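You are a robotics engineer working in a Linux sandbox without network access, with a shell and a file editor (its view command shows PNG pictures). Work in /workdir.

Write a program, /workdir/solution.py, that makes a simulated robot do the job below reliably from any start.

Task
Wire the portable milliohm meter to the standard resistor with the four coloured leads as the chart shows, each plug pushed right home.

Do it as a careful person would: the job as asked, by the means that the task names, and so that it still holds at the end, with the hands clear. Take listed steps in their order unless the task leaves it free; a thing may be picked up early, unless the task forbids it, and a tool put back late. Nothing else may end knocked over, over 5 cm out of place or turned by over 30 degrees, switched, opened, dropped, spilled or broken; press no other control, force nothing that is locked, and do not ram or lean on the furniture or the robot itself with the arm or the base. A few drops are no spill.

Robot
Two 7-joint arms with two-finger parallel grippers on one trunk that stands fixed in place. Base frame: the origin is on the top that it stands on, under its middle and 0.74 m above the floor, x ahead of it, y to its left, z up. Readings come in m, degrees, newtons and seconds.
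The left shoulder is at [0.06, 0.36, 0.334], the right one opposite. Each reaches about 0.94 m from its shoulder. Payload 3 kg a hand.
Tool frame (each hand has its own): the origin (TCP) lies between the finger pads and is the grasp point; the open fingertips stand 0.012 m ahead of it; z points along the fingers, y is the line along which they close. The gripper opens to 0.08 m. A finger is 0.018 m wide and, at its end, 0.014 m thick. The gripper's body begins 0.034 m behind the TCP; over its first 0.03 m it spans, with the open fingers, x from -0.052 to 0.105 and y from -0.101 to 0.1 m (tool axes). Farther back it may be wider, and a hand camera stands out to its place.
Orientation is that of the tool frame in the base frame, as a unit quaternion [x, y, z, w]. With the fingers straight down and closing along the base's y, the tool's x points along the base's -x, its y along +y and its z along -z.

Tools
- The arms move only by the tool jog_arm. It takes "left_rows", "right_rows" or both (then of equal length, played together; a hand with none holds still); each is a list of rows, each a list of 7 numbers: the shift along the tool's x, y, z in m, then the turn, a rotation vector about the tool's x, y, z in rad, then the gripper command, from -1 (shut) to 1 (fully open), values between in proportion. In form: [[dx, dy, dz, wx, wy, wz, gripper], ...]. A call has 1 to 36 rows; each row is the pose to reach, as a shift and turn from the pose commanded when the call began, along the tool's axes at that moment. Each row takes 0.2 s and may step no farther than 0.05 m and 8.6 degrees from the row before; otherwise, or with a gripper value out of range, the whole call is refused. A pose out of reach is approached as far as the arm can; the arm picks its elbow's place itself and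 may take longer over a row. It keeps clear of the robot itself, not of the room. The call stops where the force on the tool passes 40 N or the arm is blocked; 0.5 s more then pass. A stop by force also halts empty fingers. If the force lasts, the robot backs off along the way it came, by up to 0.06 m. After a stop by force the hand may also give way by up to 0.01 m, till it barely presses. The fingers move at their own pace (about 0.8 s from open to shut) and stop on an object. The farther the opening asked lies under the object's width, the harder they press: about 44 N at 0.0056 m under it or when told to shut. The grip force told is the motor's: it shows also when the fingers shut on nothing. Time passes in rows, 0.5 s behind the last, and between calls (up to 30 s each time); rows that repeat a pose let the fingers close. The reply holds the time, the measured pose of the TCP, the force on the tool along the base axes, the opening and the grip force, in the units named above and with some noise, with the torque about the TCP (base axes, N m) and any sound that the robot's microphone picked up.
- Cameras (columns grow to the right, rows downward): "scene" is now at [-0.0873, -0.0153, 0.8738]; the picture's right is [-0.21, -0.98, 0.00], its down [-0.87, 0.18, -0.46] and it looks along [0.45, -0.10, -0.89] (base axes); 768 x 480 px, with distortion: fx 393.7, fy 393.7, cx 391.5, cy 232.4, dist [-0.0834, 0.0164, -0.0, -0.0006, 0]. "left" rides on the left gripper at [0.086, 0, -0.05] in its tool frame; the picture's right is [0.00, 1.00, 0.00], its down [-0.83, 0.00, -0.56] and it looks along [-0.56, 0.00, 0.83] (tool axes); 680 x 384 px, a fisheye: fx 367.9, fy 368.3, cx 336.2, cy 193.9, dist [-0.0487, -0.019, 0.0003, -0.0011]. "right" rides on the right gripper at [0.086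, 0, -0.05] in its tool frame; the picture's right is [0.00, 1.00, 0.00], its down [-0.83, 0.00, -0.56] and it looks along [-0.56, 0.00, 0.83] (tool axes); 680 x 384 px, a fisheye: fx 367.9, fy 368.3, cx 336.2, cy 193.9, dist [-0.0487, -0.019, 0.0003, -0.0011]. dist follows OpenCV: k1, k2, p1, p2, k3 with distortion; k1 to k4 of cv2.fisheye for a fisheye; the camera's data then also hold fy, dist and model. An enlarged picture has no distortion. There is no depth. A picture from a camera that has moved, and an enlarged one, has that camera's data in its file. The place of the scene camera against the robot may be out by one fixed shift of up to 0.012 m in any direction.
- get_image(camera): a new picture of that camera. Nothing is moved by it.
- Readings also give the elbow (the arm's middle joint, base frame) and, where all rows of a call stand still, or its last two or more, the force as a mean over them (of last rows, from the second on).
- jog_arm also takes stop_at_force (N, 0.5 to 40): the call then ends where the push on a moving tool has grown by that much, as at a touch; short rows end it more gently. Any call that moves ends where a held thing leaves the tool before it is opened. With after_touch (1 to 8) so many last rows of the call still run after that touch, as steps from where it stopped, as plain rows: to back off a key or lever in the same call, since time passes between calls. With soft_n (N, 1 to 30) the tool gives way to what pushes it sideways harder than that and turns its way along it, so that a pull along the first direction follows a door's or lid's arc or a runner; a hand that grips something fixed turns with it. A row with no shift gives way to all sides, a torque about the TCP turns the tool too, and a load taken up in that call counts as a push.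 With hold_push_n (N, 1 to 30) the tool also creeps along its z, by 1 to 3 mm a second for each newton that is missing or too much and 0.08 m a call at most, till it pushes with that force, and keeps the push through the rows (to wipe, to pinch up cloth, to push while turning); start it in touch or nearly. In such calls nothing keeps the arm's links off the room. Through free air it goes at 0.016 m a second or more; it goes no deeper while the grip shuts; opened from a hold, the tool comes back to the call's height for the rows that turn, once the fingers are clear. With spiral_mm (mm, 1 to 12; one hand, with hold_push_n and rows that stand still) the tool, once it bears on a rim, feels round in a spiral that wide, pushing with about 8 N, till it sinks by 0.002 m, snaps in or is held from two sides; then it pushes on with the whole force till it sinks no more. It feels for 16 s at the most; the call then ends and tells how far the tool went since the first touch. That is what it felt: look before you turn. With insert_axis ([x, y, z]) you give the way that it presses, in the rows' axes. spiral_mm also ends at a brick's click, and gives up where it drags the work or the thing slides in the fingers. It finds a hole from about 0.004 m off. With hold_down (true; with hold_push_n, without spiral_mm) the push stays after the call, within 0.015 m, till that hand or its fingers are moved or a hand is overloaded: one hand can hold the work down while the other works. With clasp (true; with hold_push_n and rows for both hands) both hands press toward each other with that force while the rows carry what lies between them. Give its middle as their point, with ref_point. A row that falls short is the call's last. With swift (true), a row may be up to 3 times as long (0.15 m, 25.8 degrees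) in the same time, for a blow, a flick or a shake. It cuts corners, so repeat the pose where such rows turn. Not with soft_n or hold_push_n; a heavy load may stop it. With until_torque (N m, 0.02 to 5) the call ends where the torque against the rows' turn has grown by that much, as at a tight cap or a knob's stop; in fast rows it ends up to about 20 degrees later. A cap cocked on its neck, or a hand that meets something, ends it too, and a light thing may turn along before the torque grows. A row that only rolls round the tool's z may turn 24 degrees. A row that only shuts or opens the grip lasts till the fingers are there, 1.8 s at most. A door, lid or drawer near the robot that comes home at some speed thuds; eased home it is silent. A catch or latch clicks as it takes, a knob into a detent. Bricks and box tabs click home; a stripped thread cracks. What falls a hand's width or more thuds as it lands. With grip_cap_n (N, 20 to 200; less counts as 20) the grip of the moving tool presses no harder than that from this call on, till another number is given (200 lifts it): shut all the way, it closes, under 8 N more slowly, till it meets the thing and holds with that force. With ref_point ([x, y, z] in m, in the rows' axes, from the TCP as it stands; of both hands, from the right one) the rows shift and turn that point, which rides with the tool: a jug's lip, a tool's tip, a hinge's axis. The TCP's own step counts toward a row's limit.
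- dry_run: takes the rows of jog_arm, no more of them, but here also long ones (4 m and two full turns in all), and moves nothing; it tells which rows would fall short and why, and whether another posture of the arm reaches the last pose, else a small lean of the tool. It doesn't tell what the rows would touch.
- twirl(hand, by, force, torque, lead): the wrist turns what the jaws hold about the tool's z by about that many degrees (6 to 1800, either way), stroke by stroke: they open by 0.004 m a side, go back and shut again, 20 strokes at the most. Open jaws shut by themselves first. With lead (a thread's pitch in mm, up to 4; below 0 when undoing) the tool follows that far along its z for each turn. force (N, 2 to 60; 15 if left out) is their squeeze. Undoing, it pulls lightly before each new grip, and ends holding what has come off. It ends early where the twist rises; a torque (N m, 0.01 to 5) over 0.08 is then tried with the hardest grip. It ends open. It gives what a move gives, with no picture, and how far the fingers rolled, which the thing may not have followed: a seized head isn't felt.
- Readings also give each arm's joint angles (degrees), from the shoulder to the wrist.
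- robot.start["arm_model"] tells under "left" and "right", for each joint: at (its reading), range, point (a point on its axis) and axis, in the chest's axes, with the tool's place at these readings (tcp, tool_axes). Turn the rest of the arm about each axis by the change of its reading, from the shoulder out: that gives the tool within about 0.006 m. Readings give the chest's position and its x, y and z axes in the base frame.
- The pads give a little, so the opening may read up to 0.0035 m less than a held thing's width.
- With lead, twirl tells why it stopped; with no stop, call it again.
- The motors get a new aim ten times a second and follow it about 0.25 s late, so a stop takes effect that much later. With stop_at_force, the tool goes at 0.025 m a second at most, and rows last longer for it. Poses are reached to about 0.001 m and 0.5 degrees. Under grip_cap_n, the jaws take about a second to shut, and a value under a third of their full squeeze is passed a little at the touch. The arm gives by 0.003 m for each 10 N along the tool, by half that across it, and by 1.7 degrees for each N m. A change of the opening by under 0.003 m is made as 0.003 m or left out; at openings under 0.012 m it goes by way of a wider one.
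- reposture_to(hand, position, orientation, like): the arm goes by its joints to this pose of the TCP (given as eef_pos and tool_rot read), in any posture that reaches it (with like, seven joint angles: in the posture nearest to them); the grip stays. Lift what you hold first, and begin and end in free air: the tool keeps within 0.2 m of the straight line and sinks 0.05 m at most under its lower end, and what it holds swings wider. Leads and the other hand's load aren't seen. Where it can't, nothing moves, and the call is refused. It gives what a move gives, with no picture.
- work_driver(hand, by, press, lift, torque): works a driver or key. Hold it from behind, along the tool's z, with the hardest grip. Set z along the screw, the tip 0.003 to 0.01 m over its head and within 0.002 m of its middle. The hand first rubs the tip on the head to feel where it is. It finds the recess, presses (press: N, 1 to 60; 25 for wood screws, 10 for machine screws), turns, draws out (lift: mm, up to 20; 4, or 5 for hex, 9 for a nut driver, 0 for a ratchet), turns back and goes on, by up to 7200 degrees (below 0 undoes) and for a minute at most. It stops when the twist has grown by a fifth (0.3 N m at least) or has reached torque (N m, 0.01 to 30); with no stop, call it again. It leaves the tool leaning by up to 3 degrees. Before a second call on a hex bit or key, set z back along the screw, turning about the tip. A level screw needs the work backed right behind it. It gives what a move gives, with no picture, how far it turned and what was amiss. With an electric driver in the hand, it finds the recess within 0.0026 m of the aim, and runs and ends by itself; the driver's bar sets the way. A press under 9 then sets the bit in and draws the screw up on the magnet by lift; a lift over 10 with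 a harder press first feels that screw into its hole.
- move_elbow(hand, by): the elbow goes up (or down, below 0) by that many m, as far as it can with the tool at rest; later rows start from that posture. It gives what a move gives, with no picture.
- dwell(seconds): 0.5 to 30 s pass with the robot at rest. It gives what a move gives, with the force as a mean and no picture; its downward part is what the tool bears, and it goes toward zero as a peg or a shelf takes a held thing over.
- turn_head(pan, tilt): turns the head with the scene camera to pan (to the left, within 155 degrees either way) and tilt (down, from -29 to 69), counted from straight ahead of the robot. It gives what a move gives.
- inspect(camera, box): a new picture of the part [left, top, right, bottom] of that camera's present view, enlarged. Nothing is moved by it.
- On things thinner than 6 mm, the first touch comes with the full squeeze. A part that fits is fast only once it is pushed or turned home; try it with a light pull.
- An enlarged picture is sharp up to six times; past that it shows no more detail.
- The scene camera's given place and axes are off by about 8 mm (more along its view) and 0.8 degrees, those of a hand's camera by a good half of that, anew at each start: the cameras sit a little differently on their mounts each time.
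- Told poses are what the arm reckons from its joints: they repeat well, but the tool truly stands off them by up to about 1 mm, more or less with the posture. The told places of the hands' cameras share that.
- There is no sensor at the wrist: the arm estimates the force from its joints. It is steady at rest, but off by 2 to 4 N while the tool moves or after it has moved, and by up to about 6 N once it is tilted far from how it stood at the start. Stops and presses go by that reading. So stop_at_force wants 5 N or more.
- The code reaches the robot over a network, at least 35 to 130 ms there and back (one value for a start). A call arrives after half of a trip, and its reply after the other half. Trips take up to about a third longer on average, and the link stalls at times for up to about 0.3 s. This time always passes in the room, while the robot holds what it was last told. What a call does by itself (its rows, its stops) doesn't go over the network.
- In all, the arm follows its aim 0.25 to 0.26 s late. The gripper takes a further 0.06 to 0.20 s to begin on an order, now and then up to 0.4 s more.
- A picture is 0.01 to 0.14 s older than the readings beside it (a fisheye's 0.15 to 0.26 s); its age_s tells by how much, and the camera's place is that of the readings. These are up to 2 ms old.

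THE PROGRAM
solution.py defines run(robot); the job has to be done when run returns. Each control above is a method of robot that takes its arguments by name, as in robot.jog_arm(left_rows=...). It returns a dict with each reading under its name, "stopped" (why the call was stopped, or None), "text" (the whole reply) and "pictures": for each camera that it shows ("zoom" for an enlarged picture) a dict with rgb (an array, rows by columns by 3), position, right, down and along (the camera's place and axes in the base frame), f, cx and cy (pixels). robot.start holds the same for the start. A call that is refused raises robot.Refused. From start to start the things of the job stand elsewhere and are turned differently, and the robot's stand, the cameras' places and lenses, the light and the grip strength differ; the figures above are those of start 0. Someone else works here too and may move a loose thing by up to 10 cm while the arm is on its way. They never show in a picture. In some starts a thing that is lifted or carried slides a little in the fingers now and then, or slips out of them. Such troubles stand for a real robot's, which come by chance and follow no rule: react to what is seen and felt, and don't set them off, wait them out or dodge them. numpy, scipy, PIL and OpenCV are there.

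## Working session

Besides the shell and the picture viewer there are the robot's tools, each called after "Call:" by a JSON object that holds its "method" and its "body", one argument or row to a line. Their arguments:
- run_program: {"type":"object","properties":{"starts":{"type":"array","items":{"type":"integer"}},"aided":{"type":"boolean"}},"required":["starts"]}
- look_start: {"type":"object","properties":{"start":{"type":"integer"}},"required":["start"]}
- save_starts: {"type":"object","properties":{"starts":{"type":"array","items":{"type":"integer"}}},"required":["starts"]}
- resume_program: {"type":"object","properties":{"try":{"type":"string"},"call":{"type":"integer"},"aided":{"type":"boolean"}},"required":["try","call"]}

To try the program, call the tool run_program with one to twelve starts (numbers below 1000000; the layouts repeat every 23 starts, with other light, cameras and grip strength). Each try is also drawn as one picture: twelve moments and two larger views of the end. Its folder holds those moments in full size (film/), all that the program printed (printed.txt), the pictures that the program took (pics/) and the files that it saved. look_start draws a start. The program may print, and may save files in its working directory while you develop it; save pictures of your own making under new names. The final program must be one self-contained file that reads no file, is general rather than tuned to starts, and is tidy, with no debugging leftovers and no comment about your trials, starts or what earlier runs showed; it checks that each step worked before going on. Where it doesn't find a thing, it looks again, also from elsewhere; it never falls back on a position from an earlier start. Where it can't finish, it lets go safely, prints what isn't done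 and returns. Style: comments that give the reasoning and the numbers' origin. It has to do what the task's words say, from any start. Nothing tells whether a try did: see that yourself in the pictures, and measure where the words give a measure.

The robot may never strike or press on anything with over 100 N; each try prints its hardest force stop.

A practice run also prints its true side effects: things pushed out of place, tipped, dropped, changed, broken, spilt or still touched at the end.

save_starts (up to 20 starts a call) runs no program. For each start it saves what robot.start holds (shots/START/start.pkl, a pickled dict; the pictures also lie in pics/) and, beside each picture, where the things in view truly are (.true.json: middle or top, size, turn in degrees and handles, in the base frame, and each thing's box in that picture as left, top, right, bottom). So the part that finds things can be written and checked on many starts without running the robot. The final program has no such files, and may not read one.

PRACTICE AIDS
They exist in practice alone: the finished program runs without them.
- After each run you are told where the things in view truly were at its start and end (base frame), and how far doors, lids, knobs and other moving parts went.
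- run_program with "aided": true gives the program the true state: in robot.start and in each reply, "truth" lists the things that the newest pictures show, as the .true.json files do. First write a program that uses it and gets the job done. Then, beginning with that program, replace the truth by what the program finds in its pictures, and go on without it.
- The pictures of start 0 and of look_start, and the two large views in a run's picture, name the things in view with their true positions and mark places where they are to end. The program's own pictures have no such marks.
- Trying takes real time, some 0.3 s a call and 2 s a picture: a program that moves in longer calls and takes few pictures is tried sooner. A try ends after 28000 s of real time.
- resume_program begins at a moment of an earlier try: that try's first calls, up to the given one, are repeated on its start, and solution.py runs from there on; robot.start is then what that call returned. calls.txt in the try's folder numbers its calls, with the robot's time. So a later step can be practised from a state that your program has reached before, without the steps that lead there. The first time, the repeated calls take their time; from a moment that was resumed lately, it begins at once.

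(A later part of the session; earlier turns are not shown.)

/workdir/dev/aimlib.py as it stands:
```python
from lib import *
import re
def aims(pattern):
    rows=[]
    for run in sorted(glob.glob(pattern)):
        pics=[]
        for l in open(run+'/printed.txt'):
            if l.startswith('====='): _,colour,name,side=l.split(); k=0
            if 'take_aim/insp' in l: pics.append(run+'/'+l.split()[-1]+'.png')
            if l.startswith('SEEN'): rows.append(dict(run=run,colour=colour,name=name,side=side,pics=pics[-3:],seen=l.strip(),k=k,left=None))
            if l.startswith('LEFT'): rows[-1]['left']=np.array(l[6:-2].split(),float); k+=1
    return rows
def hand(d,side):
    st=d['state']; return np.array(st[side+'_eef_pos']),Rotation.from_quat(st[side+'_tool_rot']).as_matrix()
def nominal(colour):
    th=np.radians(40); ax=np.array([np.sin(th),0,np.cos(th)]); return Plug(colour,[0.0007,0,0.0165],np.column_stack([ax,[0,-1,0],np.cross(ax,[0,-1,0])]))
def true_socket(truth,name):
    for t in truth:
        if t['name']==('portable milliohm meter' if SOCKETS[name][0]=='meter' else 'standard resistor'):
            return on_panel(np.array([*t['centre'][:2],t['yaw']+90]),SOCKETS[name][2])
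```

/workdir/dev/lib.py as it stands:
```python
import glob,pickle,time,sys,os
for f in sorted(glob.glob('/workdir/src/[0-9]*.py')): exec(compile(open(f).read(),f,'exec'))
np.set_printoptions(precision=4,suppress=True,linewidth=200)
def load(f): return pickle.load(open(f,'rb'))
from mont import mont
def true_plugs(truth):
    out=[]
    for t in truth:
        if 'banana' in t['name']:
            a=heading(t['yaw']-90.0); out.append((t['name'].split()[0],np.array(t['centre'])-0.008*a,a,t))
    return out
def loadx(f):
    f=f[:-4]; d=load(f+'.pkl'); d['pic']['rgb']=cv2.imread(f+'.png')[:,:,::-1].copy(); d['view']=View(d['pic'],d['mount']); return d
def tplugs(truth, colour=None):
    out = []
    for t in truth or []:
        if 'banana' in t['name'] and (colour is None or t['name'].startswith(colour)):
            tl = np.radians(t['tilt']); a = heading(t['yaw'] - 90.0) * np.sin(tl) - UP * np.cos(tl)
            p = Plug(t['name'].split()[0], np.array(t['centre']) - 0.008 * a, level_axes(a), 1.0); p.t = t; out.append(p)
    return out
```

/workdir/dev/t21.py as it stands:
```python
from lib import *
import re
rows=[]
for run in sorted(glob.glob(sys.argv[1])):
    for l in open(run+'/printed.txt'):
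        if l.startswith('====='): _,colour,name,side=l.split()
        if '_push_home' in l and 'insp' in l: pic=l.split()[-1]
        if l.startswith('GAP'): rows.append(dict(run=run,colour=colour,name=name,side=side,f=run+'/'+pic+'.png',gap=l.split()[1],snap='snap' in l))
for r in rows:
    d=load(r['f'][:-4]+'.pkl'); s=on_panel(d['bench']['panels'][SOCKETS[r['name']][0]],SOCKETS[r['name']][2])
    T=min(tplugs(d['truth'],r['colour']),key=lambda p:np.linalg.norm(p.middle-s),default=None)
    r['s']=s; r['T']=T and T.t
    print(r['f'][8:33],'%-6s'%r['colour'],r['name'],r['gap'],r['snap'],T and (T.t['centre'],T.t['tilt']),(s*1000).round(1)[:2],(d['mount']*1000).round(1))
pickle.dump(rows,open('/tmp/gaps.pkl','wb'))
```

```bash
cd /workdir && cat src/40_arms.py src/50_bench.py src/55_grasps.py; cat dev/wrap.py dev/mk.sh dev/sum.sh dev/from.sh
```

```text
# ---------------------------------------------------------------------------- arms

# A hand's pose is (x, y, z, yaw, tilt): the TCP, the direction toward which the hand leans, and
# by how many degrees. The fingers always close along a level line. With a tilt above 0 the
# camera is on the upper side.
DOWN = np.diag([-1.0, 1.0, -1.0])
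CAMERA_PLACE = np.array([0.086, 0.0, -0.05])
CAMERA_SIGHT = unit([-0.56, 0.0, 0.83])
CAMERA_DOWN_TILT = 34.0
FULL_OPENING = 0.08
# A little under the limits of a row, since the commanded pose is known only as it is measured.
ROW_STEP = 0.045
ROW_TURN = 8.0
# 22 rows turn by under 180 degrees, where a rotation vector is still unambiguous.
CALL_ROWS = 22
# Within this distance of its shoulder, and this high, a swinging hand passes short of the chart.
SWING_RADIUS, SWING_HEIGHT = 0.50, 0.27
# Wrist to shoulder (m): the elbow meets its stops at 0.21 and 0.72.
LEAST_STRETCH, EASY_STRETCH, MOST_STRETCH = 0.222, 0.29, 0.69


def block(xs, ys, zs):
    """Points at most 15 mm apart that fill a box."""
    ticks = [np.linspace(low, high, 2 + int((high - low) / 0.015)) for low, high in (xs, ys, zs)]
    return np.array(list(itertools.product(*ticks)))


# The hand's bulk in the tool frame: the fingers opened for a plug, the gripper's body, the box
# behind it, the camera and the wrist.
HULL = np.concatenate([
    block((-0.008, 0.008), (-0.026, 0.026), (-0.034, 0.011)),
    block((-0.022, 0.022), (-0.101, 0.101), (-0.107, -0.035)),
    block((-0.052, -0.022), (-0.030, 0.030), (-0.082, -0.046)),
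    block((0.022, 0.0965), (-0.025, 0.025), (-0.083, -0.0503)),
    block((-0.050, 0.050), (-0.050, 0.050), (-0.140, -0.110)),
    block((-0.070, 0.070), (-0.060, 0.060), (-0.260, -0.140))])


def tool_axes(pose):
    return Rotation.from_euler("ZY", pose[3:], degrees=True).as_matrix() @ DOWN


def pose_with(local, place, yaw, tilt):
    """The hand pose that puts the tool-frame point local at place."""
    pose = np.array([0.0, 0.0, 0.0, yaw, tilt])
    pose[:3] = place - tool_axes(pose) @ local
    return pose


def viewpoint(target, distance, yaw, tilt):
    """The hand pose whose camera looks at target from that distance."""
    return pose_with(CAMERA_PLACE + distance * CAMERA_SIGHT, np.asarray(target), yaw, tilt)


def shifted(pose, shift):
    return pose + np.append(shift, (0.0, 0.0))


def drawn_back(pose, distance):
    return shifted(pose, -distance * tool_axes(pose)[:, 2])


class Setback(Exception):
    """A step did not work; the caller may put things right and try again."""


class Arm:
    """One arm with its gripper and camera. Both arms share one dict of the latest readings."""

    def __init__(self, robot, readings, side):
        self.robot, self.readings, self.side = robot, readings, side
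        self.sign = 1.0 if side == "left" else -1.0
        chest = np.array(readings["chest position"])
        bases = {hand: chest + robot.start["arm_model"][hand]["point"][0] for hand in ("left", "right")}
        self.base = bases[side]
        # What of the robot stands on the bench: the arms' feet and the head's mast, with their radii.
        self.columns = [(bases["left"], 0.09), (bases["right"], 0.09), (chest, 0.05)]
        self.mount = np.zeros(6)
        self.opening = FULL_OPENING
        self.lens = robot.start["pictures"][side]
        self.heard_snap = False
        self.settled = False

    def reading(self, name):
        return np.array(self.readings[f"{self.side}_{name}"], float)

    def pose(self):
        """The measured pose. The last joint tells which whole turn its yaw is in."""
        place = self.reading("eef_pos")
        axes = Rotation.from_quat(self.reading("tool_rot")).as_matrix()
        yaw = wrap(yaw_of(axes[:, 1]) - 90.0,
                   yaw_of(place - self.base) + self.sign * self.reading("joint angles")[6])
        return np.array([*place, yaw, np.degrees(np.arctan2(-axes[:, 2] @ heading(yaw), -axes[2, 2]))])

    def is_at(self, goal):
        miss = self.pose() - goal
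        # After a hard push, an arm that is stretched far ends its next move up to 10 mm short.
        return np.linalg.norm(miss[:3]) < 0.014 and np.abs(wrap(miss[3:])).max() < 4.0

    def easy_yaw(self, place, yaw):
        """That direction, in the whole turn nearest the middle of the last joint's range (-45)."""
        return wrap(yaw, yaw_of(place - self.base) - 45.0 * self.sign)

    def stretch(self, pose):
        """How far the wrist is from the shoulder in that pose, with the elbow up. The lengths
        are the arm model's: TCP to last joint, its offset from the wrist, and the upper arm."""
        fingers = tool_axes(pose)[:, 2]
        joint = pose[:3] - 0.207 * fingers - self.base
        to_elbow = 0.32 * UP - joint
        return np.linalg.norm(joint + 0.088 * unit(to_elbow - (to_elbow @ fingers) * fingers))

    def is_cramped(self, pose):
        """Whether the hand would meet one of the columns. From 0.2 m up, the shoulders jut out."""
        points = pose[:3] + HULL @ tool_axes(pose).T
        return any(np.any(np.hypot(*(points - place).T[:2]) < radius + 0.05 * (points[:, 2] > 0.2))
                   for place, radius in self.columns)

    def bearing(self, pose):
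        """The direction from the shoulder to the last joint."""
        return yaw_of(pose[:3] - 0.207 * tool_axes(pose)[:, 2] - self.base)

    def can_take(self, pose):
        # Down at the bench, the wrist meets its stops once the fingers point 35 degrees outward.
        outward = tool_axes(pose)[:, 2] @ heading(self.bearing(pose))
        # More than 0.1 m past the robot's middle, the forearm comes too near the other arm.
        return (outward < 0.58 and self.sign * pose[1] > -0.1
                and LEAST_STRETCH < self.stretch(pose) < MOST_STRETCH and not self.is_cramped(pose))

    def roomy(self, pose):
        """That pose, moved until the elbow is well off its stop and the hand clear of the robot."""
        while self.stretch(pose) < EASY_STRETCH:
            pose = shifted(pose, 0.01 * heading(yaw_of(pose[:3] - self.base)))
        while self.is_cramped(pose):
            pose = shifted(pose, (0.01, 0.0, 0.0))
        return pose

    def path(self, goals, step=ROW_STEP, turn=ROW_TURN):
        poses = [self.pose()]
        for goal in goals:
            change = goal - poses[-1]
            count = max(1.0, np.linalg.norm(change[:3]) / step, np.linalg.norm(change[3:]) / turn)
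            poses += list(np.linspace(poses[-1], goal, int(np.ceil(count)) + 1)[1:])
        return poses[1:]

    def rows(self, poses):
        place = self.reading("eef_pos")
        axes = Rotation.from_quat(self.reading("tool_rot")).as_matrix()
        return [np.concatenate([(pose[:3] - place) @ axes,
                                Rotation.from_matrix(axes.T @ tool_axes(pose)).as_rotvec()])
                for pose in poses]

    def arguments(self, rows):
        grip = 2.0 * self.opening / FULL_OPENING - 1.0
        return {f"{self.side}_rows": [[*map(float, row), grip] for row in rows]}

    def jog(self, rows, **options):
        reply = self.robot.jog_arm(**self.arguments(rows), **options)
        self.readings.update(reply)
        self.heard_snap |= "snap" in reply["text"]
        self.settled = False
        return reply

    def settle(self):
        """A picture is a quarter of a second old, so one taken right after a move is off by up to 4 mm."""
        if not self.settled:
            self.readings.update(self.robot.dwell(seconds=0.5))
        self.settled = True

    def raise_elbow(self):
        """Over many rows the elbow wanders aside, until the shoulder meets its stop."""
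        if 40.0 < abs(self.reading("joint angles")[2]) < 90.0:
            self.readings.update(self.robot.move_elbow(hand=self.side, by=0.2))
            self.settled = False

    def reaches(self, *goals):
        poses = self.path(goals, 4 * ROW_STEP, 4 * ROW_TURN)
        return "every row is in reach" in self.robot.dry_run(**self.arguments(self.rows(poses)))["text"]

    def move(self, *goals, step=ROW_STEP):
        """Goes through free air by way of the goals, and checks that it has arrived."""
        poses = self.path(goals, step)
        for part in np.array_split(poses, -(-len(poses) // CALL_ROWS)):
            if np.linalg.norm(self.rows(part[:1])[0] / ([0.05] * 3 + [0.15] * 3), np.inf) > 1.0:
                break
            stopped = self.jog(self.rows(part))["stopped"]
            if stopped:
                raise Setback(f"the {self.side} arm {stopped}")
        if not self.is_at(goals[-1]):
            self.settle()
        if not self.is_at(goals[-1]):
            raise Setback(f"the {self.side} arm fell short of its goal")

    def drawn_in(self, pose):
        reach = max(np.hypot(*(part[:3] - self.base)[:2]) for part in (pose, drawn_back(pose, 0.207)))
        return self.roomy(shifted(pose, max(SWING_HEIGHT - pose[2], 0.0) * UP
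                                  - max(reach - SWING_RADIUS, 0.0) * heading(self.bearing(pose))))

    def swing(self, goal):
        """Takes the empty hand from one high pose to another by its joints, with the elbow on top.
        The hand goes in an arc, so it is drawn in for that; one of over 90 degrees takes two calls."""
        start, end = self.drawn_in(self.pose()), self.drawn_in(goal)
        if not self.is_at(start):
            self.move(start)
        stops = [end]
        if abs(self.bearing(end) - self.bearing(start)) > 90.0:
            ahead = self.base + 0.36 * heading((self.bearing(end) + self.bearing(start)) / 2)
            stops.insert(0, np.array([*ahead, (start[3] + end[3]) / 2, 0.0]))
        for stop in stops:
            bearing = self.bearing(stop)
            posture = [-self.sign * bearing, 0.0, 0.0, 135.0, 0.0, 80.0, self.sign * (stop[3] - bearing)]
            try:
                self.readings.update(self.robot.reposture_to(
                    hand=self.side, position=stop[:3].tolist(), like=[float(angle) for angle in posture],
                    orientation=Rotation.from_matrix(tool_axes(stop)).as_quat().tolist()))
                self.settled = False
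            except self.robot.Refused:
                self.move(stop)
            if self.readings["stopped"]:
                raise Setback(f"the {self.side} arm {self.readings['stopped']}")
        if not self.is_at(goal):
            self.move(goal)

    def feel(self, goal, force, step=0.005):
        """Goes slowly toward goal; tells whether it touched something on the way."""
        return bool(self.jog(self.rows(self.path([goal], step)), stop_at_force=force)["stopped"])

    def grip(self, opening):
        """Opens or shuts the fingers where they are; gives the opening that they reach."""
        self.opening = opening
        self.jog(np.zeros((2, 6)))
        return float(self.reading("width"))

    def look(self, points=None, margin=0.0):
        """A picture from the hand's camera; enlarged, if points (with a margin in m) are given."""
        self.settle()
        if points is None:
            return View(self.robot.get_image(camera=self.side)["pictures"][self.side], self.mount)
        axes = Rotation.from_quat(self.reading("tool_rot")).as_matrix()
        along = axes @ CAMERA_SIGHT
        wide = View({**self.lens, "position": self.reading("eef_pos") + axes @ CAMERA_PLACE,
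                     "right": axes[:, 1], "down": np.cross(along, axes[:, 1]), "along": along}, self.mount)
        return View(enlarge(self.robot, self.side, wide, points, margin), self.mount)


def enlarge(robot, camera, wide, points, margin):
    """The enlarged picture of that part of the wide view which holds the points and a margin."""
    corners = margin * np.concatenate([wide.axes.T[:2], -wide.axes.T[:2]])
    pixels = wide.project(np.reshape(points, (-1, 1, 3)) + corners).reshape(-1, 2)
    low = np.clip(pixels.min(0), 0, wide.size - 40)
    high = np.clip(pixels.max(0), low + 40, wide.size)
    return robot.inspect(camera=camera, box=[int(v) for v in (*low, *high)])["pictures"]["zoom"]


# ---------------------------------------------------------------------------- bench

# The rest of the kit in the frame of the meter as it was laid out: the board under it, and the
# chart that leans back from the board's far edge.
BOARD_MIDDLE, BOARD_HALF = (0.055, -0.090), (0.160, 0.220)
CHART_MIDDLE, CHART_HALF, CHART_HEIGHT = (0.320, -0.020), (0.097, 0.240), 0.265
SEATED_TOP = PANEL_HEIGHT + 0.042
# With the TCP this high, a held plug passes over the arches of the cords that are plugged in.
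TRAVEL_HEIGHT = 0.21


class Bench:
    """What stands where on the bench, and which sockets have their plugs."""

    def __init__(self, panels):
        self.panels = dict(panels)
        self.kit = panels["meter"]
        self.seated = set()

    def socket(self, name):
        return on_panel(self.panels[SOCKETS[name][0]], SOCKETS[name][2])

    def middle(self):
        return np.mean([self.socket(name) for name in SOCKETS], 0)

    def free(self, names):
        return [name for name in names if name not in self.seated]

    def follow(self, view, panel):
        """Takes over a panel's new pose, if the view shows its free sockets more than 3 mm off."""
        names = self.free(name for name in SOCKETS if SOCKETS[name][0] == panel)
        if not names:
            return

        def shift(pose):
            return max(np.linalg.norm(on_panel(pose, SOCKETS[name][2]) - self.socket(name)) for name in names)

        before = self.panels[panel]
        collars = [collar for collar in find_collars(view, before, (0.15, 0.19)) if is_bare(view, collar[0])]
        pose = min(panel_poses(collars, names, before[2]), key=shift, default=before)
        if shift(pose) > 0.003:
            self.panels[panel] = pose

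    def sockets_seen(self, view, middle, reach):
        """The sockets round middle that the view shows in their places, each with how far off it seems."""
        return {name: place - self.socket(name) for place, _ in find_collars(view, middle, (reach, reach))
                for name in SOCKETS if np.linalg.norm(place - self.socket(name)) < 0.008}

    def bare_sockets(self, view, panel):
        return {name for name, offset in self.sockets_seen(view, self.panels[panel], 0.1).items()
                if is_bare(view, self.socket(name) + offset)}

    def beside_board(self, sign, distance):
        """The y of a line that far from the board's left (sign 1) or right edge; 0 gives its middle."""
        return on_panel(self.kit, BOARD_MIDDLE)[1] + sign * (BOARD_HALF[1] + distance)

    def height(self, points, margin=0.0, loose=()):
        """The top of whatever stands within margin of these points; loose are plugs lying about."""
        def local(pose):
            return (points[..., :2] - pose[:2]) @ turn2d(pose[2])

        def within(flat, half):
            return np.all(np.abs(flat) < np.add(half, margin), -1)

        on_chart = local(self.kit) - CHART_MIDDLE
        slope = ramp(on_chart[..., 0] + margin, -CHART_HALF[0], CHART_HALF[0] - 0.01)
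        tops = [BOARD_HEIGHT * within(local(self.kit) - BOARD_MIDDLE, BOARD_HALF),
                CHART_HEIGHT * slope * within(on_chart, CHART_HALF)]
        tops += [PANEL_HEIGHT * within(local(pose), PANEL_HALF[name]) for name, pose in self.panels.items()]
        tops += [SEATED_TOP * within(points[..., :2] - self.socket(name)[:2], BODY_HALF_WIDTH)
                 for name in self.seated]
        tops += [(plug.middle[2] + BODY_HALF_WIDTH)
                 * within(local([*plug.middle[:2], yaw_of(plug.axis)]), (BODY_HALF_LENGTH, BODY_HALF_WIDTH))
                 for plug in loose]
        return np.max(tops, 0)

    def clearance(self, pose, margin, loose=()):
        """How far the hand could sink from that pose."""
        points = pose[:3] + HULL @ tool_axes(pose).T
        return float(np.min(points[:, 2] - self.height(points, margin, loose)))

    def holds(self, pose):
        """Whether the hand stays this side of the chart's back; machines stand behind the bench."""
        return np.max(pose[0] + HULL @ tool_axes(pose)[0]) < on_panel(self.kit, CHART_MIDDLE)[0] + CHART_HALF[0] + 0.05

    def aloft(self, arm, pose):
        """The pose over this one in which the hand is free to travel."""
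        pose = arm.roomy(shifted(pose, max(TRAVEL_HEIGHT - pose[2], 0.0) * UP))
        return shifted(pose, max(0.03 - self.clearance(pose, 0.02), 0.0) * UP)

    def travel(self, arm, *goals):
        """Lifts the hand and takes it over the goals in turn."""
        poses = [arm.pose(), *arm.path(goals, 3 * ROW_STEP, 3 * ROW_TURN)]
        arm.move(*[self.aloft(arm, pose) for pose in poses])
        arm.raise_elbow()


# ---------------------------------------------------------------------------- grasps

# A plug lying flat is taken near its rear, with the hand leaning over its cord. It then points
# 40 degrees off the fingers, and stands upright once the hand leans that much the other way. With
# more tilt the gripper would meet the bench, with much less its camera would later meet the panel.
BEST_TILT, LEAST_TILT = 50.0, 43.0
GRASP_BACK = 0.011
GRASP_OPENING = 0.024
# Closing fingers turn a plug into line; from further askew, they also squeeze it toward their tips.
MOST_SKEW = 12.0
# Where the pads bear on a held plug (tool frame); it turns about this point when it slips.
PAD_CONTACT = np.array([-0.004, 0.0, 0.007])


class Grasp:
    """A way for an arm to take a lying plug: with that tilt, and turned by that much from leaning
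    over the cord. Those that do not fit a socket serve to move the plug to a better place."""

    def __init__(self, arm, turn=0.0, tilt=BEST_TILT):
        self.arm, self.turn, self.tilt = arm, turn, tilt
        self.skew = wrap(2.0 * turn) / 2.0
        self.fits_socket = abs(turn) <= MOST_SKEW and tilt >= LEAST_TILT
        self.opening = GRASP_OPENING + 0.0006 * max(abs(self.skew) - MOST_SKEW, 0.0)

    def pose(self, plug):
        place = plug.middle - GRASP_BACK * self.fits_socket * plug.axis
        # The fingers' lowest corner (12 mm ahead of the TCP, 9 mm aside) stays 1 mm off the top.
        place[2] += heading(self.tilt) @ (0.012, 0.009, 0.0) + 0.001 - BODY_HALF_WIDTH
        return np.array([*place, self.arm.easy_yaw(place, yaw_of(-plug.axis) + self.turn), self.tilt])

    def is_open(self, bench, plug, margin, loose=()):
        """Whether the hand can come down on the plug in this way."""
        pose = self.pose(plug)
        return (self.arm.can_take(shifted(pose, 0.04 * UP)) and bench.holds(pose)
                and bench.clearance(pose, margin + (self.opening - GRASP_OPENING) / 2, loose) > 0.001)

    def cost(self, plug):
        """Lowest for a straight grasp that fits a socket, well within the arm's reach."""
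        stretch = self.arm.stretch(shifted(self.pose(plug), 0.04 * UP))
        detour = (BEST_TILT - self.tilt) / 5 if self.fits_socket else 3.5 + self.tilt / 50 + abs(wrap(self.turn)) / 360
        return detour + abs(self.skew) / 10 + 30 * max(0.26 - stretch, 0.0) + 10 * max(stretch - 0.5, 0.0)

    def holding(self, colour):
        """The plug in the tool frame, as it lies in the fingers once they have turned it into line."""
        lying = Plug(colour, np.zeros(3), np.eye(3))
        pose = self.pose(lying)
        pose[3] -= self.skew
        return lying.into(pose[:3], tool_axes(pose))


def all_grasps(arms):
    return [Grasp(arm, flip + skew, tilt) for arm, flip, skew, tilt in itertools.product(
        arms, (0.0, 180.0), (0.0, -MOST_SKEW, MOST_SKEW, -25.0, 25.0, -40.0, 40.0), (BEST_TILT, LEAST_TILT, 25.0, 0.0))]


def pitch_of(held):
    """The angle between a held plug and the fingers."""
    return float(np.degrees(np.arctan2(held.axis[0], held.axis[2])))


def turned_in_hand(held, angle):
    turn = Rotation.from_euler("y", angle, degrees=True).as_matrix()
    return held.out_of(PAD_CONTACT - turn @ PAD_CONTACT, turn)


# ======================= practice-only wrapper =======================
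import pickle, time, traceback, os, sys
np.set_printoptions(precision=4, suppress=True, linewidth=220)
class Spy:
    def __init__(s, robot):
        s.r = robot; s.start = robot.start; s.Refused = robot.Refused; s.n = 0; s.t0 = time.time()
        s.truth = robot.start.get('truth'); s.state = {k: v for k, v in robot.start.items() if k not in ('pictures', 'truth')}
    def __getattr__(s, name):
        def call(**k):
            f = sys._getframe(1); tag = ''
            while f is not None and not tag:
                if isinstance(f.f_locals.get('self'), Job): tag = f.f_code.co_name
                f = f.f_back
            t = time.time()
            try: r = getattr(s.r, name)(**k)
            except s.Refused as e:
                s.n += 0; print('REFUSED', name, tag, str(e)[:200], {a: b for a, b in k.items() if 'rows' not in a}); raise
            s.n += 1
            if 'left_eef_pos' in r: s.state.update({a: b for a, b in r.items() if a not in ('pictures', 'truth')})
            head = '#%d %s/%s t=%s w=%.0f' % (s.n, tag, name[:4], s.state.get('t'), time.time() - s.t0)
            if name in ('jog_arm', 'reposture_to', 'move_elbow'):
                for h in ('left', 'right'):
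                    if h + '_rows' in k or k.get('hand') == h:
                        ex = [l[:150] for l in r['text'].split('\n') if l.startswith(('heard', 'the ', 'stopped')) or 'short' in l]
                        print(head, h[0], len(k.get(h + '_rows', [])), {a: b for a, b in k.items() if a.endswith(('force', '_n', 'mm'))} or '', r[h + '_eef_pos'], 'F', r[h + '_contact_force'], 'w', r[h + '_width'], 'q', [round(v) for v in r[h + '_joint angles']], ex or '')
            elif name == 'dry_run':
                print(head, r['text'][:160].replace('\n', ' | '))
            elif name in ('get_image', 'inspect'):
                s.truth = r.get('truth')
                p = dict(list(r['pictures'].values())[0])
                f = 'x%03d_%s_%s' % (s.n, k['camera'], tag)
                cv2.imwrite(f + '.png', p['rgb'][:, :, ::-1])
                p.pop('rgb')
                arm = ARMS.get(k['camera']); b = JOBS[0].bench if JOBS else None
                pickle.dump(dict(pic=p, truth=s.truth, state=dict(s.state), mount=arm.mount if arm else np.zeros(6), mounts={h: a.mount for h, a in ARMS.items()}, bench=dict(vars(b)) if b else None), open(f + '.pkl', 'wb'))
                print(head, f)
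                if s.truth and NOW and tag not in ('calibrate', 'find_kit'):
                    print('      T', ' | '.join('%s %d %d' % (t['centre'], wrap(t['yaw'] + 90), t['tilt']) for t in s.truth if t['name'].startswith(NOW[0] + ' ban')))
            else:
                print(head, r.get('stopped'))
            return r
        return call
ARMS = {}; JOBS = []; NOW = []
def _hook(cls, name, before=None, after=None):
    old = getattr(cls, name)
    def new(me, *a, **k):
        if before: before(me, *a)
        out = old(me, *a, **k)
        if after: after(me, *a)
        return out
    setattr(cls, name, new)
_hook(Arm, '__init__', after=lambda me, *a: ARMS.__setitem__(me.side, me))
_hook(Job, '__init__', after=lambda me, *a: JOBS.append(me))
_hook(Job, 'connect', before=lambda me, colour, *a: NOW.insert(0, colour))
_run = run
def run(robot):
    global SPY
    SPY = Spy(robot)
    try:
        _run(SPY)
    except Exception:
        print(traceback.format_exc())
    print('WALL %.0f SIM %s' % (time.time() - SPY.t0, SPY.state.get('t'))); print(' ' * 3000)
#!/bin/bash
# usage: mk.sh [extra files]; builds the practice solution.  mk.sh final: the clean one
cd /workdir
if [ "$1" = final ]; then cat src/[0-9]*.py | grep -v '^ *#@' > solution.py
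else cat src/[0-9]*.py "$@" dev/wrap.py | sed 's/^\( *\)#@ /\1/' > solution.py; fi
python3 -m py_compile solution.py && wc -l solution.py
#!/bin/bash
# usage: sum.sh NNN  -> one line per plug
cd /workdir
for d in runs/$1_start*; do echo "--- $d"; grep "=====\|^SEEN\|^LEFT\|^Setb\|^GAP\|^SIDE\|^REFUSED\|^Traceback\|Error\|^Not done\|^WALL\|^TOW\|leant\|^MOVED\|^OUT" $d/printed.txt | sed -E 's/array//g; s/ +/ /g; s/[()]//g; s/\x27//g; s/\[ /[/g; s/ \]/]/g' | uniq | tr '\n' ';' | sed 's/=====/\n/g' | cut -c1-${2:-420}; echo; done
#!/bin/bash
# usage: from.sh RUN_DIR_SUFFIX pattern nlines [all]
cd /workdir
if [ -z "$4" ]; then F='^#'; else F='^#.*\(survey\|rest/\|check_kit\)'; fi
awk -v p="$2" '$0~p{f=1} f' runs/$1/printed.txt | grep -v "$F" | uniq | cut -c1-${5:-230} | head -$3
```

```bash
cd /workdir && bash dev/sum.sh 024 2500 | sed -n 1,40p; cd dev; python3 t21.py '../runs/024*' | tail -50
```

```text
--- runs/024_start11

 yellow U+ left;SEEN 41 s53 [-1. 14.4] own [[0.2, -0.6]] acr 3 ;SIDE 0.1 1.0 0.73 True;LEFT [-0.2 -0.3 11.];GAP 1.1 snap;
 yellow P1 left;SEEN 57 s52 [4. 16.] own [[0.1, -0.9]] acr 5 ;Setback: the yellow plug has turned too far in the fingers;
 yellow P1 left;SEEN 40 s43 [2.5 12.3] own [[-0. , -0.9]] acr 5 ;SIDE -0.1 0.6 0.54 True;LEFT [-0.1 0.2 10.1];GAP 1.0 snap;
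 green P2 right;SEEN 41 s51 [-3.1 15.] own [[-0.5, -0.7]] acr 2 ;SIDE -0.1 1.0 0.67 True;LEFT [0.2 -0.3 10.4];GAP 1.4 snap;GAP 1.3 snap;TOW Grasp Plug 6.4 [0.259 -0.349 0.006] right 180.0 50.0;
 green U- right;SEEN 52 s49 [0.9 12.8] own [[-0.6, -0.3]] acr 3 ;SIDE 0.2 0.6 0.75 True;LEFT [-0.9 0.1 14.3];SEEN 54 s48 [1.2 13.1] own [[-0.4, -0.4]] acr 3 ;SIDE 0.0 0.6 0.67 True;LEFT [-1.1 0.1 13.9];SEEN 54 s49 [1.1 12.9] own [[-0.4, -0.3]] acr 3 ;SIDE 0.2 0.9 0.73 True;LEFT [-0.1 0.2 18.7];SEEN 54 s49 [1.2 13.] own [[-0.3, -0.4]] acr 3 ;SIDE -0.1 0.8 0.75 True;LEFT [0.5 -0.4 16.3];SEEN 53 s49 [1.3 13.] own [[-0.4, -0.3]] acr 3 ;SIDE 0.1 0.5 0.71 True;LEFT [-0.1 0.9 11.5];GAP 1.3 snap;WALL 1021 SIM 580.5;

--- runs/024_start21

 yellow U+ left;SEEN 50 s45 [1. 13.8] own [[-1.2, -0.8]] acr 3 NOPIN;SEEN 49 s48 [1.4 13.7] own [[-1. , -0.6]] acr 3 ;SIDE 0.6 0.6 0.73 True;LEFT [0. -0.4 9.5];GAP 1.5 snap;Setback: the left arm fell short of its goal;TOW Grasp Plug 4.5 [0.321 0.105 0.006] left 0.0 0.0;
 yellow P1 left;SEEN 46 s50 [1.4 12.8] own [[-1.6, -0.9]] acr 5 ;SIDE -0.2 0.3 0.73 True;LEFT [-0.2 -0.3 10.9];GAP 1.7 snap;GAP 1.8 snap;GAP 1.7 snap;GAP 1.9 snap;
 green P2 right;SEEN 40 s51 [0.7 16.9] own [[0.6, -0.4]] acr 2 ;SIDE 0.5 -0.2 0.83 True;LEFT [-0. -0.2 10.4];GAP 1.3 snap;TOW Grasp Plug 6.6 [0.216 -0.569 0.006] right 180.0 25.0;TOW Grasp Plug 4.2 [0.344 -0.606 0.006] right 0.0 0.0;TOW Grasp Plug 5.6 [0.338 -0.616 0.006] right 0.0 0.0;TOW Grasp Plug 5.7 [0.338 -0.614 0.006] right 0.0 0.0;Setback: the green plug does not come to lie where it can be taken;TOW Grasp Plug 4.1 [0.341 -0.612 0.006] right 0.0 0.0;TOW Grasp Plug 5.9 [0.339 -0.614 0.006] right 0.0 0.0;TOW Grasp Plug 4.4 [0.341 -0.613 0.006] right 0.0 0.0;
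 green U- right;SEEN 58 s53 [3.6 16.5] own [[0.5, -0.6]] acr 3 ;Setback: the green plug has turned too far in the fingers;
 green U- right;SEEN 27 s47 [0.5 14.9] own [[0.7, -0.6]] acr 3 ;SIDE 0.5 -0.1 0.98 True;LEFT [-0. -0.1 10.4];GAP 1.5 snap;GAP 1.4 snap;GAP 1.0 snap;Not done: the plug in socket P1 was not seen to be right home.;Not done: the plug in socket U+ was not seen to be right home.;WALL 2258 SIM 993.1;

--- runs/024_start7

 yellow U+ left;SEEN 49 s50 [0.7 16.2] own [[-0.6, -0.4]] acr 3 ;SIDE -0.1 0.2 0.62 True;LEFT [0.4 0. 10.7];GAP 1.6 snap;Setback: the left arm fell short of its goal;TOW Grasp Plug 6.2 [0.232 0.091 0.006] left 0.0 0.0;
 yellow P1 left;SEEN 52 s47 [2.7 12.7] own [[-0.7, -0.]] acr 5 ;SIDE 0.6 0.2 0.58 True;LEFT [-0. 0.4 10.8];GAP 1.8 snap;GAP 1.6 snap;GAP 1.8 snap;GAP 1.6 snap;GAP 1.8 snap;
 green P2 right;SEEN 46 s52 [0. 16.4] own [[-0. , -1.5]] acr 2 ;SIDE 0.2 1.2 0.46 True;LEFT [0.3 -0.2 10.];GAP 1.1 snap;Setback: the green plug is not where it was seen;Setback: the green lead could not be reached;Setback: the green plug is not where it was seen;TOW Grasp Plug 6.6 [0.264 -0.539 0.006] right 168.0 43.0;
 green U- right;SEEN 40 s52 [-0.6 15.3] own [[-0.2, -1.5]] acr 3 NOPIN;SEEN 40 s53 [-0.8 15.4] own [[0.2, -1.6]] acr 3 ;SIDE 0.3 1.0 0.85 True;LEFT [-0.2 -0.2 10.3];GAP 1.5 snap;GAP 1.2 snap;Not done: the plug in socket P1 was not seen to be right home.;Not done: the plug in socket U+ was not seen to be right home.;WALL 3142 SIM 1188.7;

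--- runs/024_start8

 yellow U+ left;SEEN 40 s53 [-1.7 14.3] own [[0.1, -1.]] acr 3 ;SIDE 0.1 1.0 0.9 True;LEFT [0.3 0.1 16.7];SEEN 44 s49 [-1. 14.1] own [[-0.1, -1.4]] acr 3 ;SIDE -0.3 1.0 0.71 True;LEFT [0.5 -0.3 16.4];SEEN 44 s51 [-1.2 14.] own [[0.1, -1.]] acr 3 ;SIDE -0.4 0.8 0.58 True;LEFT [1.1 -0.7 11.3];GAP 1.2 snap;
 yellow P1 left;SEEN 49 s54 [3.7 16.1] own [[-0.2, -0.9]] acr 5 ;SIDE -0.2 0.2 0.62 True;LEFT [-0.3 0.2 9.9];GAP 1.3 snap;
 green P2 right;SEEN 40 s53 [-1.5 14.8] own [[-0.3, 0.4]] acr 2 ;SIDE -0.3 0.0 0.79 True;LEFT [-0. -0.1 11.7];GAP 1.5 snap;GAP 1.2 snap;Setback: the green lead could not be reached;Not done: the green lead does not join U- and P2.;WALL 1534 SIM 1428.7;

024_start11/x101_left_pus yellow U+ 1.1 True ([0.282, 0.073, 0.075], 0) [281.4  72.5] [-0.  -2.9  0.2  2.2 -4.   2.5]
024_start11/x205_left_pus yellow P1 1.0 True ([0.289, -0.12, 0.075], 0) [ 288.4 -119.9] [-0.  -2.9  0.2  2.2 -4.   2.5]
024_start11/x272_right_pu green  P2 1.4 True ([0.289, -0.2, 0.075], 0) [ 288.5 -199.9] [ 3.3  1.8 -8.  -9.3  6.8  2.7]
024_start11/x282_right_pu green  P2 1.3 True ([0.29, -0.2, 0.075], 1) [ 288.5 -199.9] [ 3.3  1.8 -8.  -9.3  6.8  2.7]
024_start11/x404_right_pu green  U- 1.3 True ([0.282, 0.027, 0.075], 1) [281.4  27.5] [ 3.3  1.8 -8.  -9.3  6.8  2.7]
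024_start21/x104_left_pus yellow U+ 1.5 True ([0.232, -0.078, 0.075], 0) [232.3 -77. ] [  0.6  -1.1 -14.3   6.3   2.8   4.3]
024_start21/x194_left_pus yellow P1 1.7 True ([0.239, -0.27, 0.075], 0) [ 239.2 -269.9] [  0.6  -1.1 -14.3   6.3   2.8   4.3]
024_start21/x204_left_pus yellow P1 1.8 True ([0.239, -0.27, 0.075], 1) [ 239.2 -269.9] [  0.6  -1.1 -14.3   6.3   2.8   4.3]
024_start21/x214_left_pus yellow P1 1.7 True ([0.239, -0.271, 0.075], 1) [ 239.2 -269.9] [  0.6  -1.1 -14.3   6.3   2.8   4.3]
024_start21/x224_left_pus yellow P1 1.9 True ([0.239, -0.271, 0.075], 1) [ 239.2 -269.9] [  0.6  -1.1 -14.3   6.3   2.8   4.3]
024_start21/x235_left_pus yellow P1 1.9 True ([0.24, -0.271, 0.075], 0) [ 239.2 -269.9] [  0.6  -1.1 -14.3   6.3   2.8   4.3]
024_start21/x315_right_pu green  P2 1.3 True ([0.24, -0.351, 0.075], 1) [ 239.2 -349.9] [-0.3 -2.2  2.9 -4.9 -8.3  1.6]
024_start21/x606_right_pu green  U- 1.5 True ([0.233, -0.123, 0.075], 1) [ 232.2 -122. ] [-0.3 -2.2  2.9 -4.9 -8.3  1.6]
024_start21/x618_right_pu green  U- 1.4 True ([0.233, -0.123, 0.075], 1) [ 232.2 -122. ] [-0.3 -2.2  2.9 -4.9 -8.3  1.6]
024_start21/x628_right_pu green  U- 1.0 True ([0.233, -0.123, 0.075], 1) [ 232.2 -122. ] [-0.3 -2.2  2.9 -4.9 -8.3  1.6]
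024_start7/x100_left_push yellow U+ 1.6 True ([0.232, -0.078, 0.075], 0) [232.2 -77.7] [ 1.7  3.6 -9.4 -5.9 -3.6  4.3]
024_start7/x191_left_push yellow P1 1.8 True ([0.239, -0.271, 0.075], 1) [ 239.5 -270.4] [ 1.7  3.6 -9.4 -5.9 -3.6  4.3]
024_start7/x201_left_push yellow P1 1.6 True ([0.24, -0.271, 0.075], 1) [ 239.5 -270.4] [ 1.7  3.6 -9.4 -5.9 -3.6  4.3]
024_start7/x211_left_push yellow P1 1.8 True ([0.24, -0.271, 0.075], 1) [ 239.5 -270.4] [ 1.7  3.6 -9.4 -5.9 -3.6  4.3]
024_start7/x221_left_push yellow P1 1.6 True ([0.239, -0.271, 0.075], 1) [ 239.5 -270.4] [ 1.7  3.6 -9.4 -5.9 -3.6  4.3]
024_start7/x231_left_push yellow P1 1.8 True ([0.24, -0.271, 0.075], 0) [ 239.5 -270.4] [ 1.7  3.6 -9.4 -5.9 -3.6  4.3]
024_start7/x309_right_pus green  P2 1.1 True ([0.24, -0.351, 0.075], 0) [ 239.6 -350.4] [-0.1  1.4  8.7 -4.4 -2.8 -1.9]
024_start7/x843_right_pus green  U- 1.5 True ([0.232, -0.123, 0.075], 0) [ 232.3 -122.7] [-0.1  1.4  8.7 -4.4 -2.8 -1.9]
024_start7/x853_right_pus green  U- 1.5 True ([0.233, -0.123, 0.075], 1) [ 232.3 -122.7] [-0.1  1.4  8.7 -4.4 -2.8 -1.9]
024_start7/x863_right_pus green  U- 1.5 True ([0.233, -0.123, 0.075], 1) [ 232.3 -122.7] [-0.1  1.4  8.7 -4.4 -2.8 -1.9]
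024_start7/x873_right_pus green  U- 1.2 True ([0.233, -0.123, 0.075], 1) [ 232.3 -122.7] [-0.1  1.4  8.7 -4.4 -2.8 -1.9]
024_start8/x121_left_push yellow U+ 1.2 True ([0.282, 0.072, 0.075], 0) [281.8  72.2] [ 2.1  3.2 -4.2  2.   2.4  5.4]
024_start8/x173_left_push yellow P1 1.3 True ([0.289, -0.12, 0.075], 0) [ 288.6 -120.5] [ 2.1  3.2 -4.2  2.   2.4  5.4]
024_start8/x241_right_pus green  P2 1.5 True ([0.289, -0.2, 0.075], 0) [ 288.5 -200.5] [ 1.5  5.2  2.2 -0.7 -2.7 -3.4]
024_start8/x251_right_pus green  P2 1.2 True ([0.29, -0.2, 0.075], 1) [ 288.5 -200.5] [ 1.5  5.2  2.2 -0.7 -2.7 -3.4]
```

```bash
cd /workdir/dev && cat t21.py t22.py; python3 t22.py '../runs/024*' | tail -50
```

```text
from lib import *
import re
rows=[]
for run in sorted(glob.glob(sys.argv[1])):
    for l in open(run+'/printed.txt'):
        if l.startswith('====='): _,colour,name,side=l.split()
        if '_push_home' in l and 'insp' in l: pic=l.split()[-1]
        if l.startswith('GAP'): rows.append(dict(run=run,colour=colour,name=name,side=side,f=run+'/'+pic+'.png',gap=l.split()[1],snap='snap' in l))
for r in rows:
    d=load(r['f'][:-4]+'.pkl'); s=on_panel(d['bench']['panels'][SOCKETS[r['name']][0]],SOCKETS[r['name']][2])
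    T=min(tplugs(d['truth'],r['colour']),key=lambda p:np.linalg.norm(p.middle-s),default=None)
    r['s']=s; r['T']=T and T.t
    print(r['f'][8:33],'%-6s'%r['colour'],r['name'],r['gap'],r['snap'],T and (T.t['centre'],T.t['tilt']),(s*1000).round(1)[:2],(d['mount']*1000).round(1))
pickle.dump(rows,open('/tmp/gaps.pkl','wb'))
from aimlib import *
rows=[r for p in sys.argv[1:] for r in aims(p) if r['k']==0 and r['left'] is not None]
for r in rows:
    o,a,w=(loadx(f) for f in r['pics']); P,A=hand(w,r['side']); b=Bench(w['bench']['panels']); s=b.socket(r['name'])
    own=b.sockets_seen(o['view'],s,0.03); across=b.sockets_seen(a['view'],s,0.13); v=w['view']
    ref=min(across,key=lambda n:np.linalg.norm(b.socket(n)-s),default=None)
    if ref: v.origin-=across[ref]
    f=fit_plug(v,turned_in_hand(nominal(r['colour']),5).out_of(P,A),A[:,1],0.008,25.0)
    T=min(tplugs(w['truth'],r['colour']),key=lambda q:np.linalg.norm(q.middle-P)); ts=true_socket(w['truth']+a['truth']+o['truth'],r['name'])
    lat=A[:,1]*np.sign(A[1,1]); fwd=np.cross(lat,UP)
    s2=s+(own.get(r['name'],np.zeros(3))@lat)*lat
    c=f.middle+0.008*f.axis
    e=(np.array(T.t['centre'])-ts)-(c-s2)
    r.update(ex=e@fwd*1e3,ey=e@lat*1e3,ez=e[2]*1e3,ref=ref,lean=np.degrees(np.arcsin(f.axis@fwd)),tilt=T.t['tilt'])
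    print(r['run'][8:],'%-6s'%r['colour'],r['name'],ref,'ok  ' if r['left'][2]<13 else 'MISS','e %5.1f %5.1f %5.1f'%(r['ex'],r['ey'],r['ez']),'lean %.1f / %d'%(r['lean'],r['tilt']),'model',((s-ts)*1e3).round(1)[:2],'acr',ref and (across[ref]*1e3).round(1)[:2],'own',(own.get(r['name'],np.zeros(3))*1e3).round(1)[:2],r['left'],flush=True)
pickle.dump(rows,open('/tmp/aim.pkl','wb'))
E=np.array([(r['ex'],r['ey'],r['ez']) for r in rows]); print(E.mean(0),E.std(0))
024_start11 yellow U+ U+ ok   e  -0.0  -0.3  -0.3 lean 0.7 / 1 model [-0.6 -0. ] acr [ 1.1 -1. ] own [ 0.2 -0.6] [-0.2 -0.3 11. ]
024_start11 yellow P1 P1 ok   e   0.2  -0.7  -0.1 lean -0.0 / 0 model [-0.6  0.1] acr [ 1.  -0.4] own [-0.  -0.9] [-0.1  0.2 10.1]
024_start11 green  P2 P2 ok   e  -0.1  -1.3  -0.1 lean 0.5 / 1 model [-0.5  0.1] acr [0.1 2.1] own [-0.5 -0.7] [ 0.2 -0.3 10.4]
024_start11 green  U- U+ MISS e  -0.0  -0.6  -0.5 lean 11.5 / 11 model [-0.6 -0. ] acr [0.2 2. ] own [-0.6 -0.3] [-0.9  0.1 14.3]
024_start21 yellow U+ U+ ok   e  -0.1  -0.2  -0.5 lean 9.6 / 10 model [0.3 0.5] acr [ 1.7 -1. ] own [-1.  -0.6] [ 0.  -0.4  9.5]
024_start21 yellow P1 P1 ok   e   0.5  -0.0  -0.8 lean 5.3 / 6 model [0.2 0.1] acr [ 1.9 -1.6] own [-1.6 -0.9] [-0.2 -0.3 10.9]
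024_start21 green  P2 P2 ok   e  -0.5   0.9   0.1 lean 0.1 / 0 model [-0.8  1.1] acr [-0.5 -0.4] own [ 0.6 -0.4] [-0.  -0.2 10.4]
024_start21 green  U- U- ok   e  -0.6   1.1   0.4 lean -13.1 / 13 model [-0.8  1.5] acr [0.  1.3] own [ 0.7 -0.6] [-0.  -0.1 10.4]
024_start7 yellow U+ U+ ok   e  -0.2  -0.7  -0.4 lean 9.0 / 9 model [ 0.2 -0.2] acr [ 1.1 -1.7] own [-0.6 -0.4] [ 0.4  0.  10.7]
024_start7 yellow P1 P1 ok   e  -0.2  -0.4   0.5 lean 11.4 / 12 model [ 0.5 -0.4] acr [ 0.8 -2.6] own [-0.7 -0. ] [-0.   0.4 10.8]
024_start7 green  P2 P2 ok   e   0.1  -0.8   0.4 lean 6.2 / 6 model [-0.4  0.6] acr [-0.7 -0.5] own [-0.  -1.5] [ 0.3 -0.2 10. ]
024_start7 green  U- U- ok   e   0.3  -1.0   0.0 lean 0.7 / 1 model [0.3 0.8] acr [-0.1  0.4] own [ 0.2 -1.6] [-0.2 -0.2 10.3]
024_start8 yellow U+ U+ MISS e   0.5  -0.8  -0.6 lean 0.5 / 0 model [-0.2 -0.3] acr [ 1.3 -1.7] own [ 0.1 -1. ] [ 0.3  0.1 16.7]
024_start8 yellow P1 P1 ok   e  -0.2  -1.0   0.5 lean 2.1 / 3 model [-0.4 -0.5] acr [ 1.1 -1.6] own [-0.2 -0.9] [-0.3  0.2  9.9]
024_start8 green  P2 P2 ok   e  -0.3  -0.7  -0.6 lean 0.5 / 1 model [-0.5 -0.5] acr [-0.1  0.8] own [-0.3  0.4] [-0.  -0.1 11.7]
[-0.0335 -0.4391 -0.1345] [0.314  0.6352 0.4186]
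```

```bash
cd /workdir/dev && cat lib.py aimlib.py; ls; diff <(sed -n '/^def gap_under/,$p' /tmp/src013/30_plugs.py) <(sed -n '/^def gap_under/,$p' ../src/30_plugs.py); grep -n "BOOT_HEIGHTS =\|BOOT_RADII =" /tmp/src013/30_plugs.py /tmp/src022/30_plugs.py
```

```text
import glob,pickle,time,sys,os
for f in sorted(glob.glob('/workdir/src/[0-9]*.py')): exec(compile(open(f).read(),f,'exec'))
np.set_printoptions(precision=4,suppress=True,linewidth=200)
def load(f): return pickle.load(open(f,'rb'))
from mont import mont
def true_plugs(truth):
    out=[]
    for t in truth:
        if 'banana' in t['name']:
            a=heading(t['yaw']-90.0); out.append((t['name'].split()[0],np.array(t['centre'])-0.008*a,a,t))
    return out
def loadx(f):
    f=f[:-4]; d=load(f+'.pkl'); d['pic']['rgb']=cv2.imread(f+'.png')[:,:,::-1].copy(); d['view']=View(d['pic'],d['mount']); return d
def tplugs(truth, colour=None):
    out = []
    for t in truth or []:
        if 'banana' in t['name'] and (colour is None or t['name'].startswith(colour)):
            tl = np.radians(t['tilt']); a = heading(t['yaw'] - 90.0) * np.sin(tl) - UP * np.cos(tl)
            p = Plug(t['name'].split()[0], np.array(t['centre']) - 0.008 * a, level_axes(a), 1.0); p.t = t; out.append(p)
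    return out
from lib import *
import re
def aims(pattern):
    rows=[]
    for run in sorted(glob.glob(pattern)):
        pics=[]
        for l in open(run+'/printed.txt'):
            if l.startswith('====='): _,colour,name,side=l.split(); k=0
            if 'take_aim/insp' in l: pics.append(run+'/'+l.split()[-1]+'.png')
            if l.startswith('SEEN'): rows.append(dict(run=run,colour=colour,name=name,side=side,pics=pics[-3:],seen=l.strip(),k=k,left=None))
            if l.startswith('LEFT'): rows[-1]['left']=np.array(l[6:-2].split(),float); k+=1
    return rows
def hand(d,side):
    st=d['state']; return np.array(st[side+'_eef_pos']),Rotation.from_quat(st[side+'_tool_rot']).as_matrix()
def nominal(colour):
    th=np.radians(40); ax=np.array([np.sin(th),0,np.cos(th)]); return Plug(colour,[0.0007,0,0.0165],np.column_stack([ax,[0,-1,0],np.cross(ax,[0,-1,0])]))
def true_socket(truth,name):
    for t in truth:
        if t['name']==('portable milliohm meter' if SOCKETS[name][0]=='meter' else 'standard resistor'):
            return on_panel(np.array([*t['centre'][:2],t['yaw']+90]),SOCKETS[name][2])
aimlib.py
base0.py
cam0.py
e1.py
e2.py
e3.py
e4.py
e5.py
e6.py
e7.py
e8.py
e9.py
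ed.py
from.sh
kin0.py
lib.py
mk.sh
mont.py
mounts8.pkl
sum.sh
t1.py
t10.py
t11.py
t12.py
t13.py
t14.py
t15.py
t16.py
t17.py
t18.py
t19.py
t2.py
t20.py
t21.py
t22.py
t23.py
t24.py
t25.py
t26.py
t27.py
t3.py
t4.py
t5.py
t6.py
t7.py
t8.py
t9.py
wrap.py
0a1,16
> def gap_under(view, colour, socket):
>     """How far the plug in that socket stands off home, in a view from the side; None if none shows.
> 
>     It goes by the two rims of the boot, which stand clear of any cord on the panel."""
>     toward = unit((view.origin - socket) * (1, 1, 0))
>     across = np.cross(UP, toward)
>     body = socket + 0.018 * UP + BODY_MARKS @ np.array([UP, across])
>     if view.sample(body, colour_map(view, colour)).mean() < 0.5:
>         return None
>     gaps = np.arange(-0.0015, 0.012, 0.0001)
>     score = 1.0
>     for height, radius in zip(BOOT_HEIGHTS, BOOT_RADII):
>         rims = (socket + radius * toward + (height + gaps)[:, None, None] * UP
>                 + np.linspace(-0.9, 0.9, 15)[:, None] * radius * across)
>         score = score * crispness(view, rims, 0.0002 * UP).mean(1)
>     return float(gaps[score.argmax()])
/tmp/src013/30_plugs.py:12:BOOT_RADII = (0.0031, 0.0046)
/tmp/src022/30_plugs.py:13:BOOT_RADII = (0.0031, 0.0046)
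/tmp/src022/30_plugs.py:14:BOOT_HEIGHTS = (0.0392, 0.0286)
```

```bash
cd /workdir && for r in 013 014 015 016 017 018 019 020 021 022; do echo -n "$r: "; cat runs/${r}_*/printed.txt | grep "^GAP" | awk '{printf "%s ", $2}' | cut -c1-400; echo; done
```

```text
013: 
014: 
015: 
016: 
017: 
018: 
019: 
020: 
021: 
022: 0.8 1.0 1.3 0.7 1.9 1.4 1.5 1.3 0.8 2.3 1.2 0.9 0.7 0.7 1.1 1.4 1.1 0.5 1.6 1.0 10.9 1.3 1.1 1.3 0.8 1.1 0.5 1.0 1.2 0.5 1.6 1.9 1.5 1.6 1.6 1.8 1.9 1.5 2.4 1.4 1.2 1.0 1.3 1.4 1.6 1.2 1.7 1.5 1.0 0.5 1.2 1.9 1.6 1.5 0.7 1.4 1.4 1.4 1.7 1.3 1.6 1.8 1.8 1.7 1.9 1.2 1.5 1.6 1.8 2.1 1.1 0.3 1.6 1.0 2.4 1.5 1.5 2.0 2.0 1.0 1.4 1.4 1.2 1.5 1.7 1.2 0.7 1.4 1.3 1.7 2.0 1.7 1.7 1.7 4.4 4.6 0.8 1.3 2.1 1.6
```

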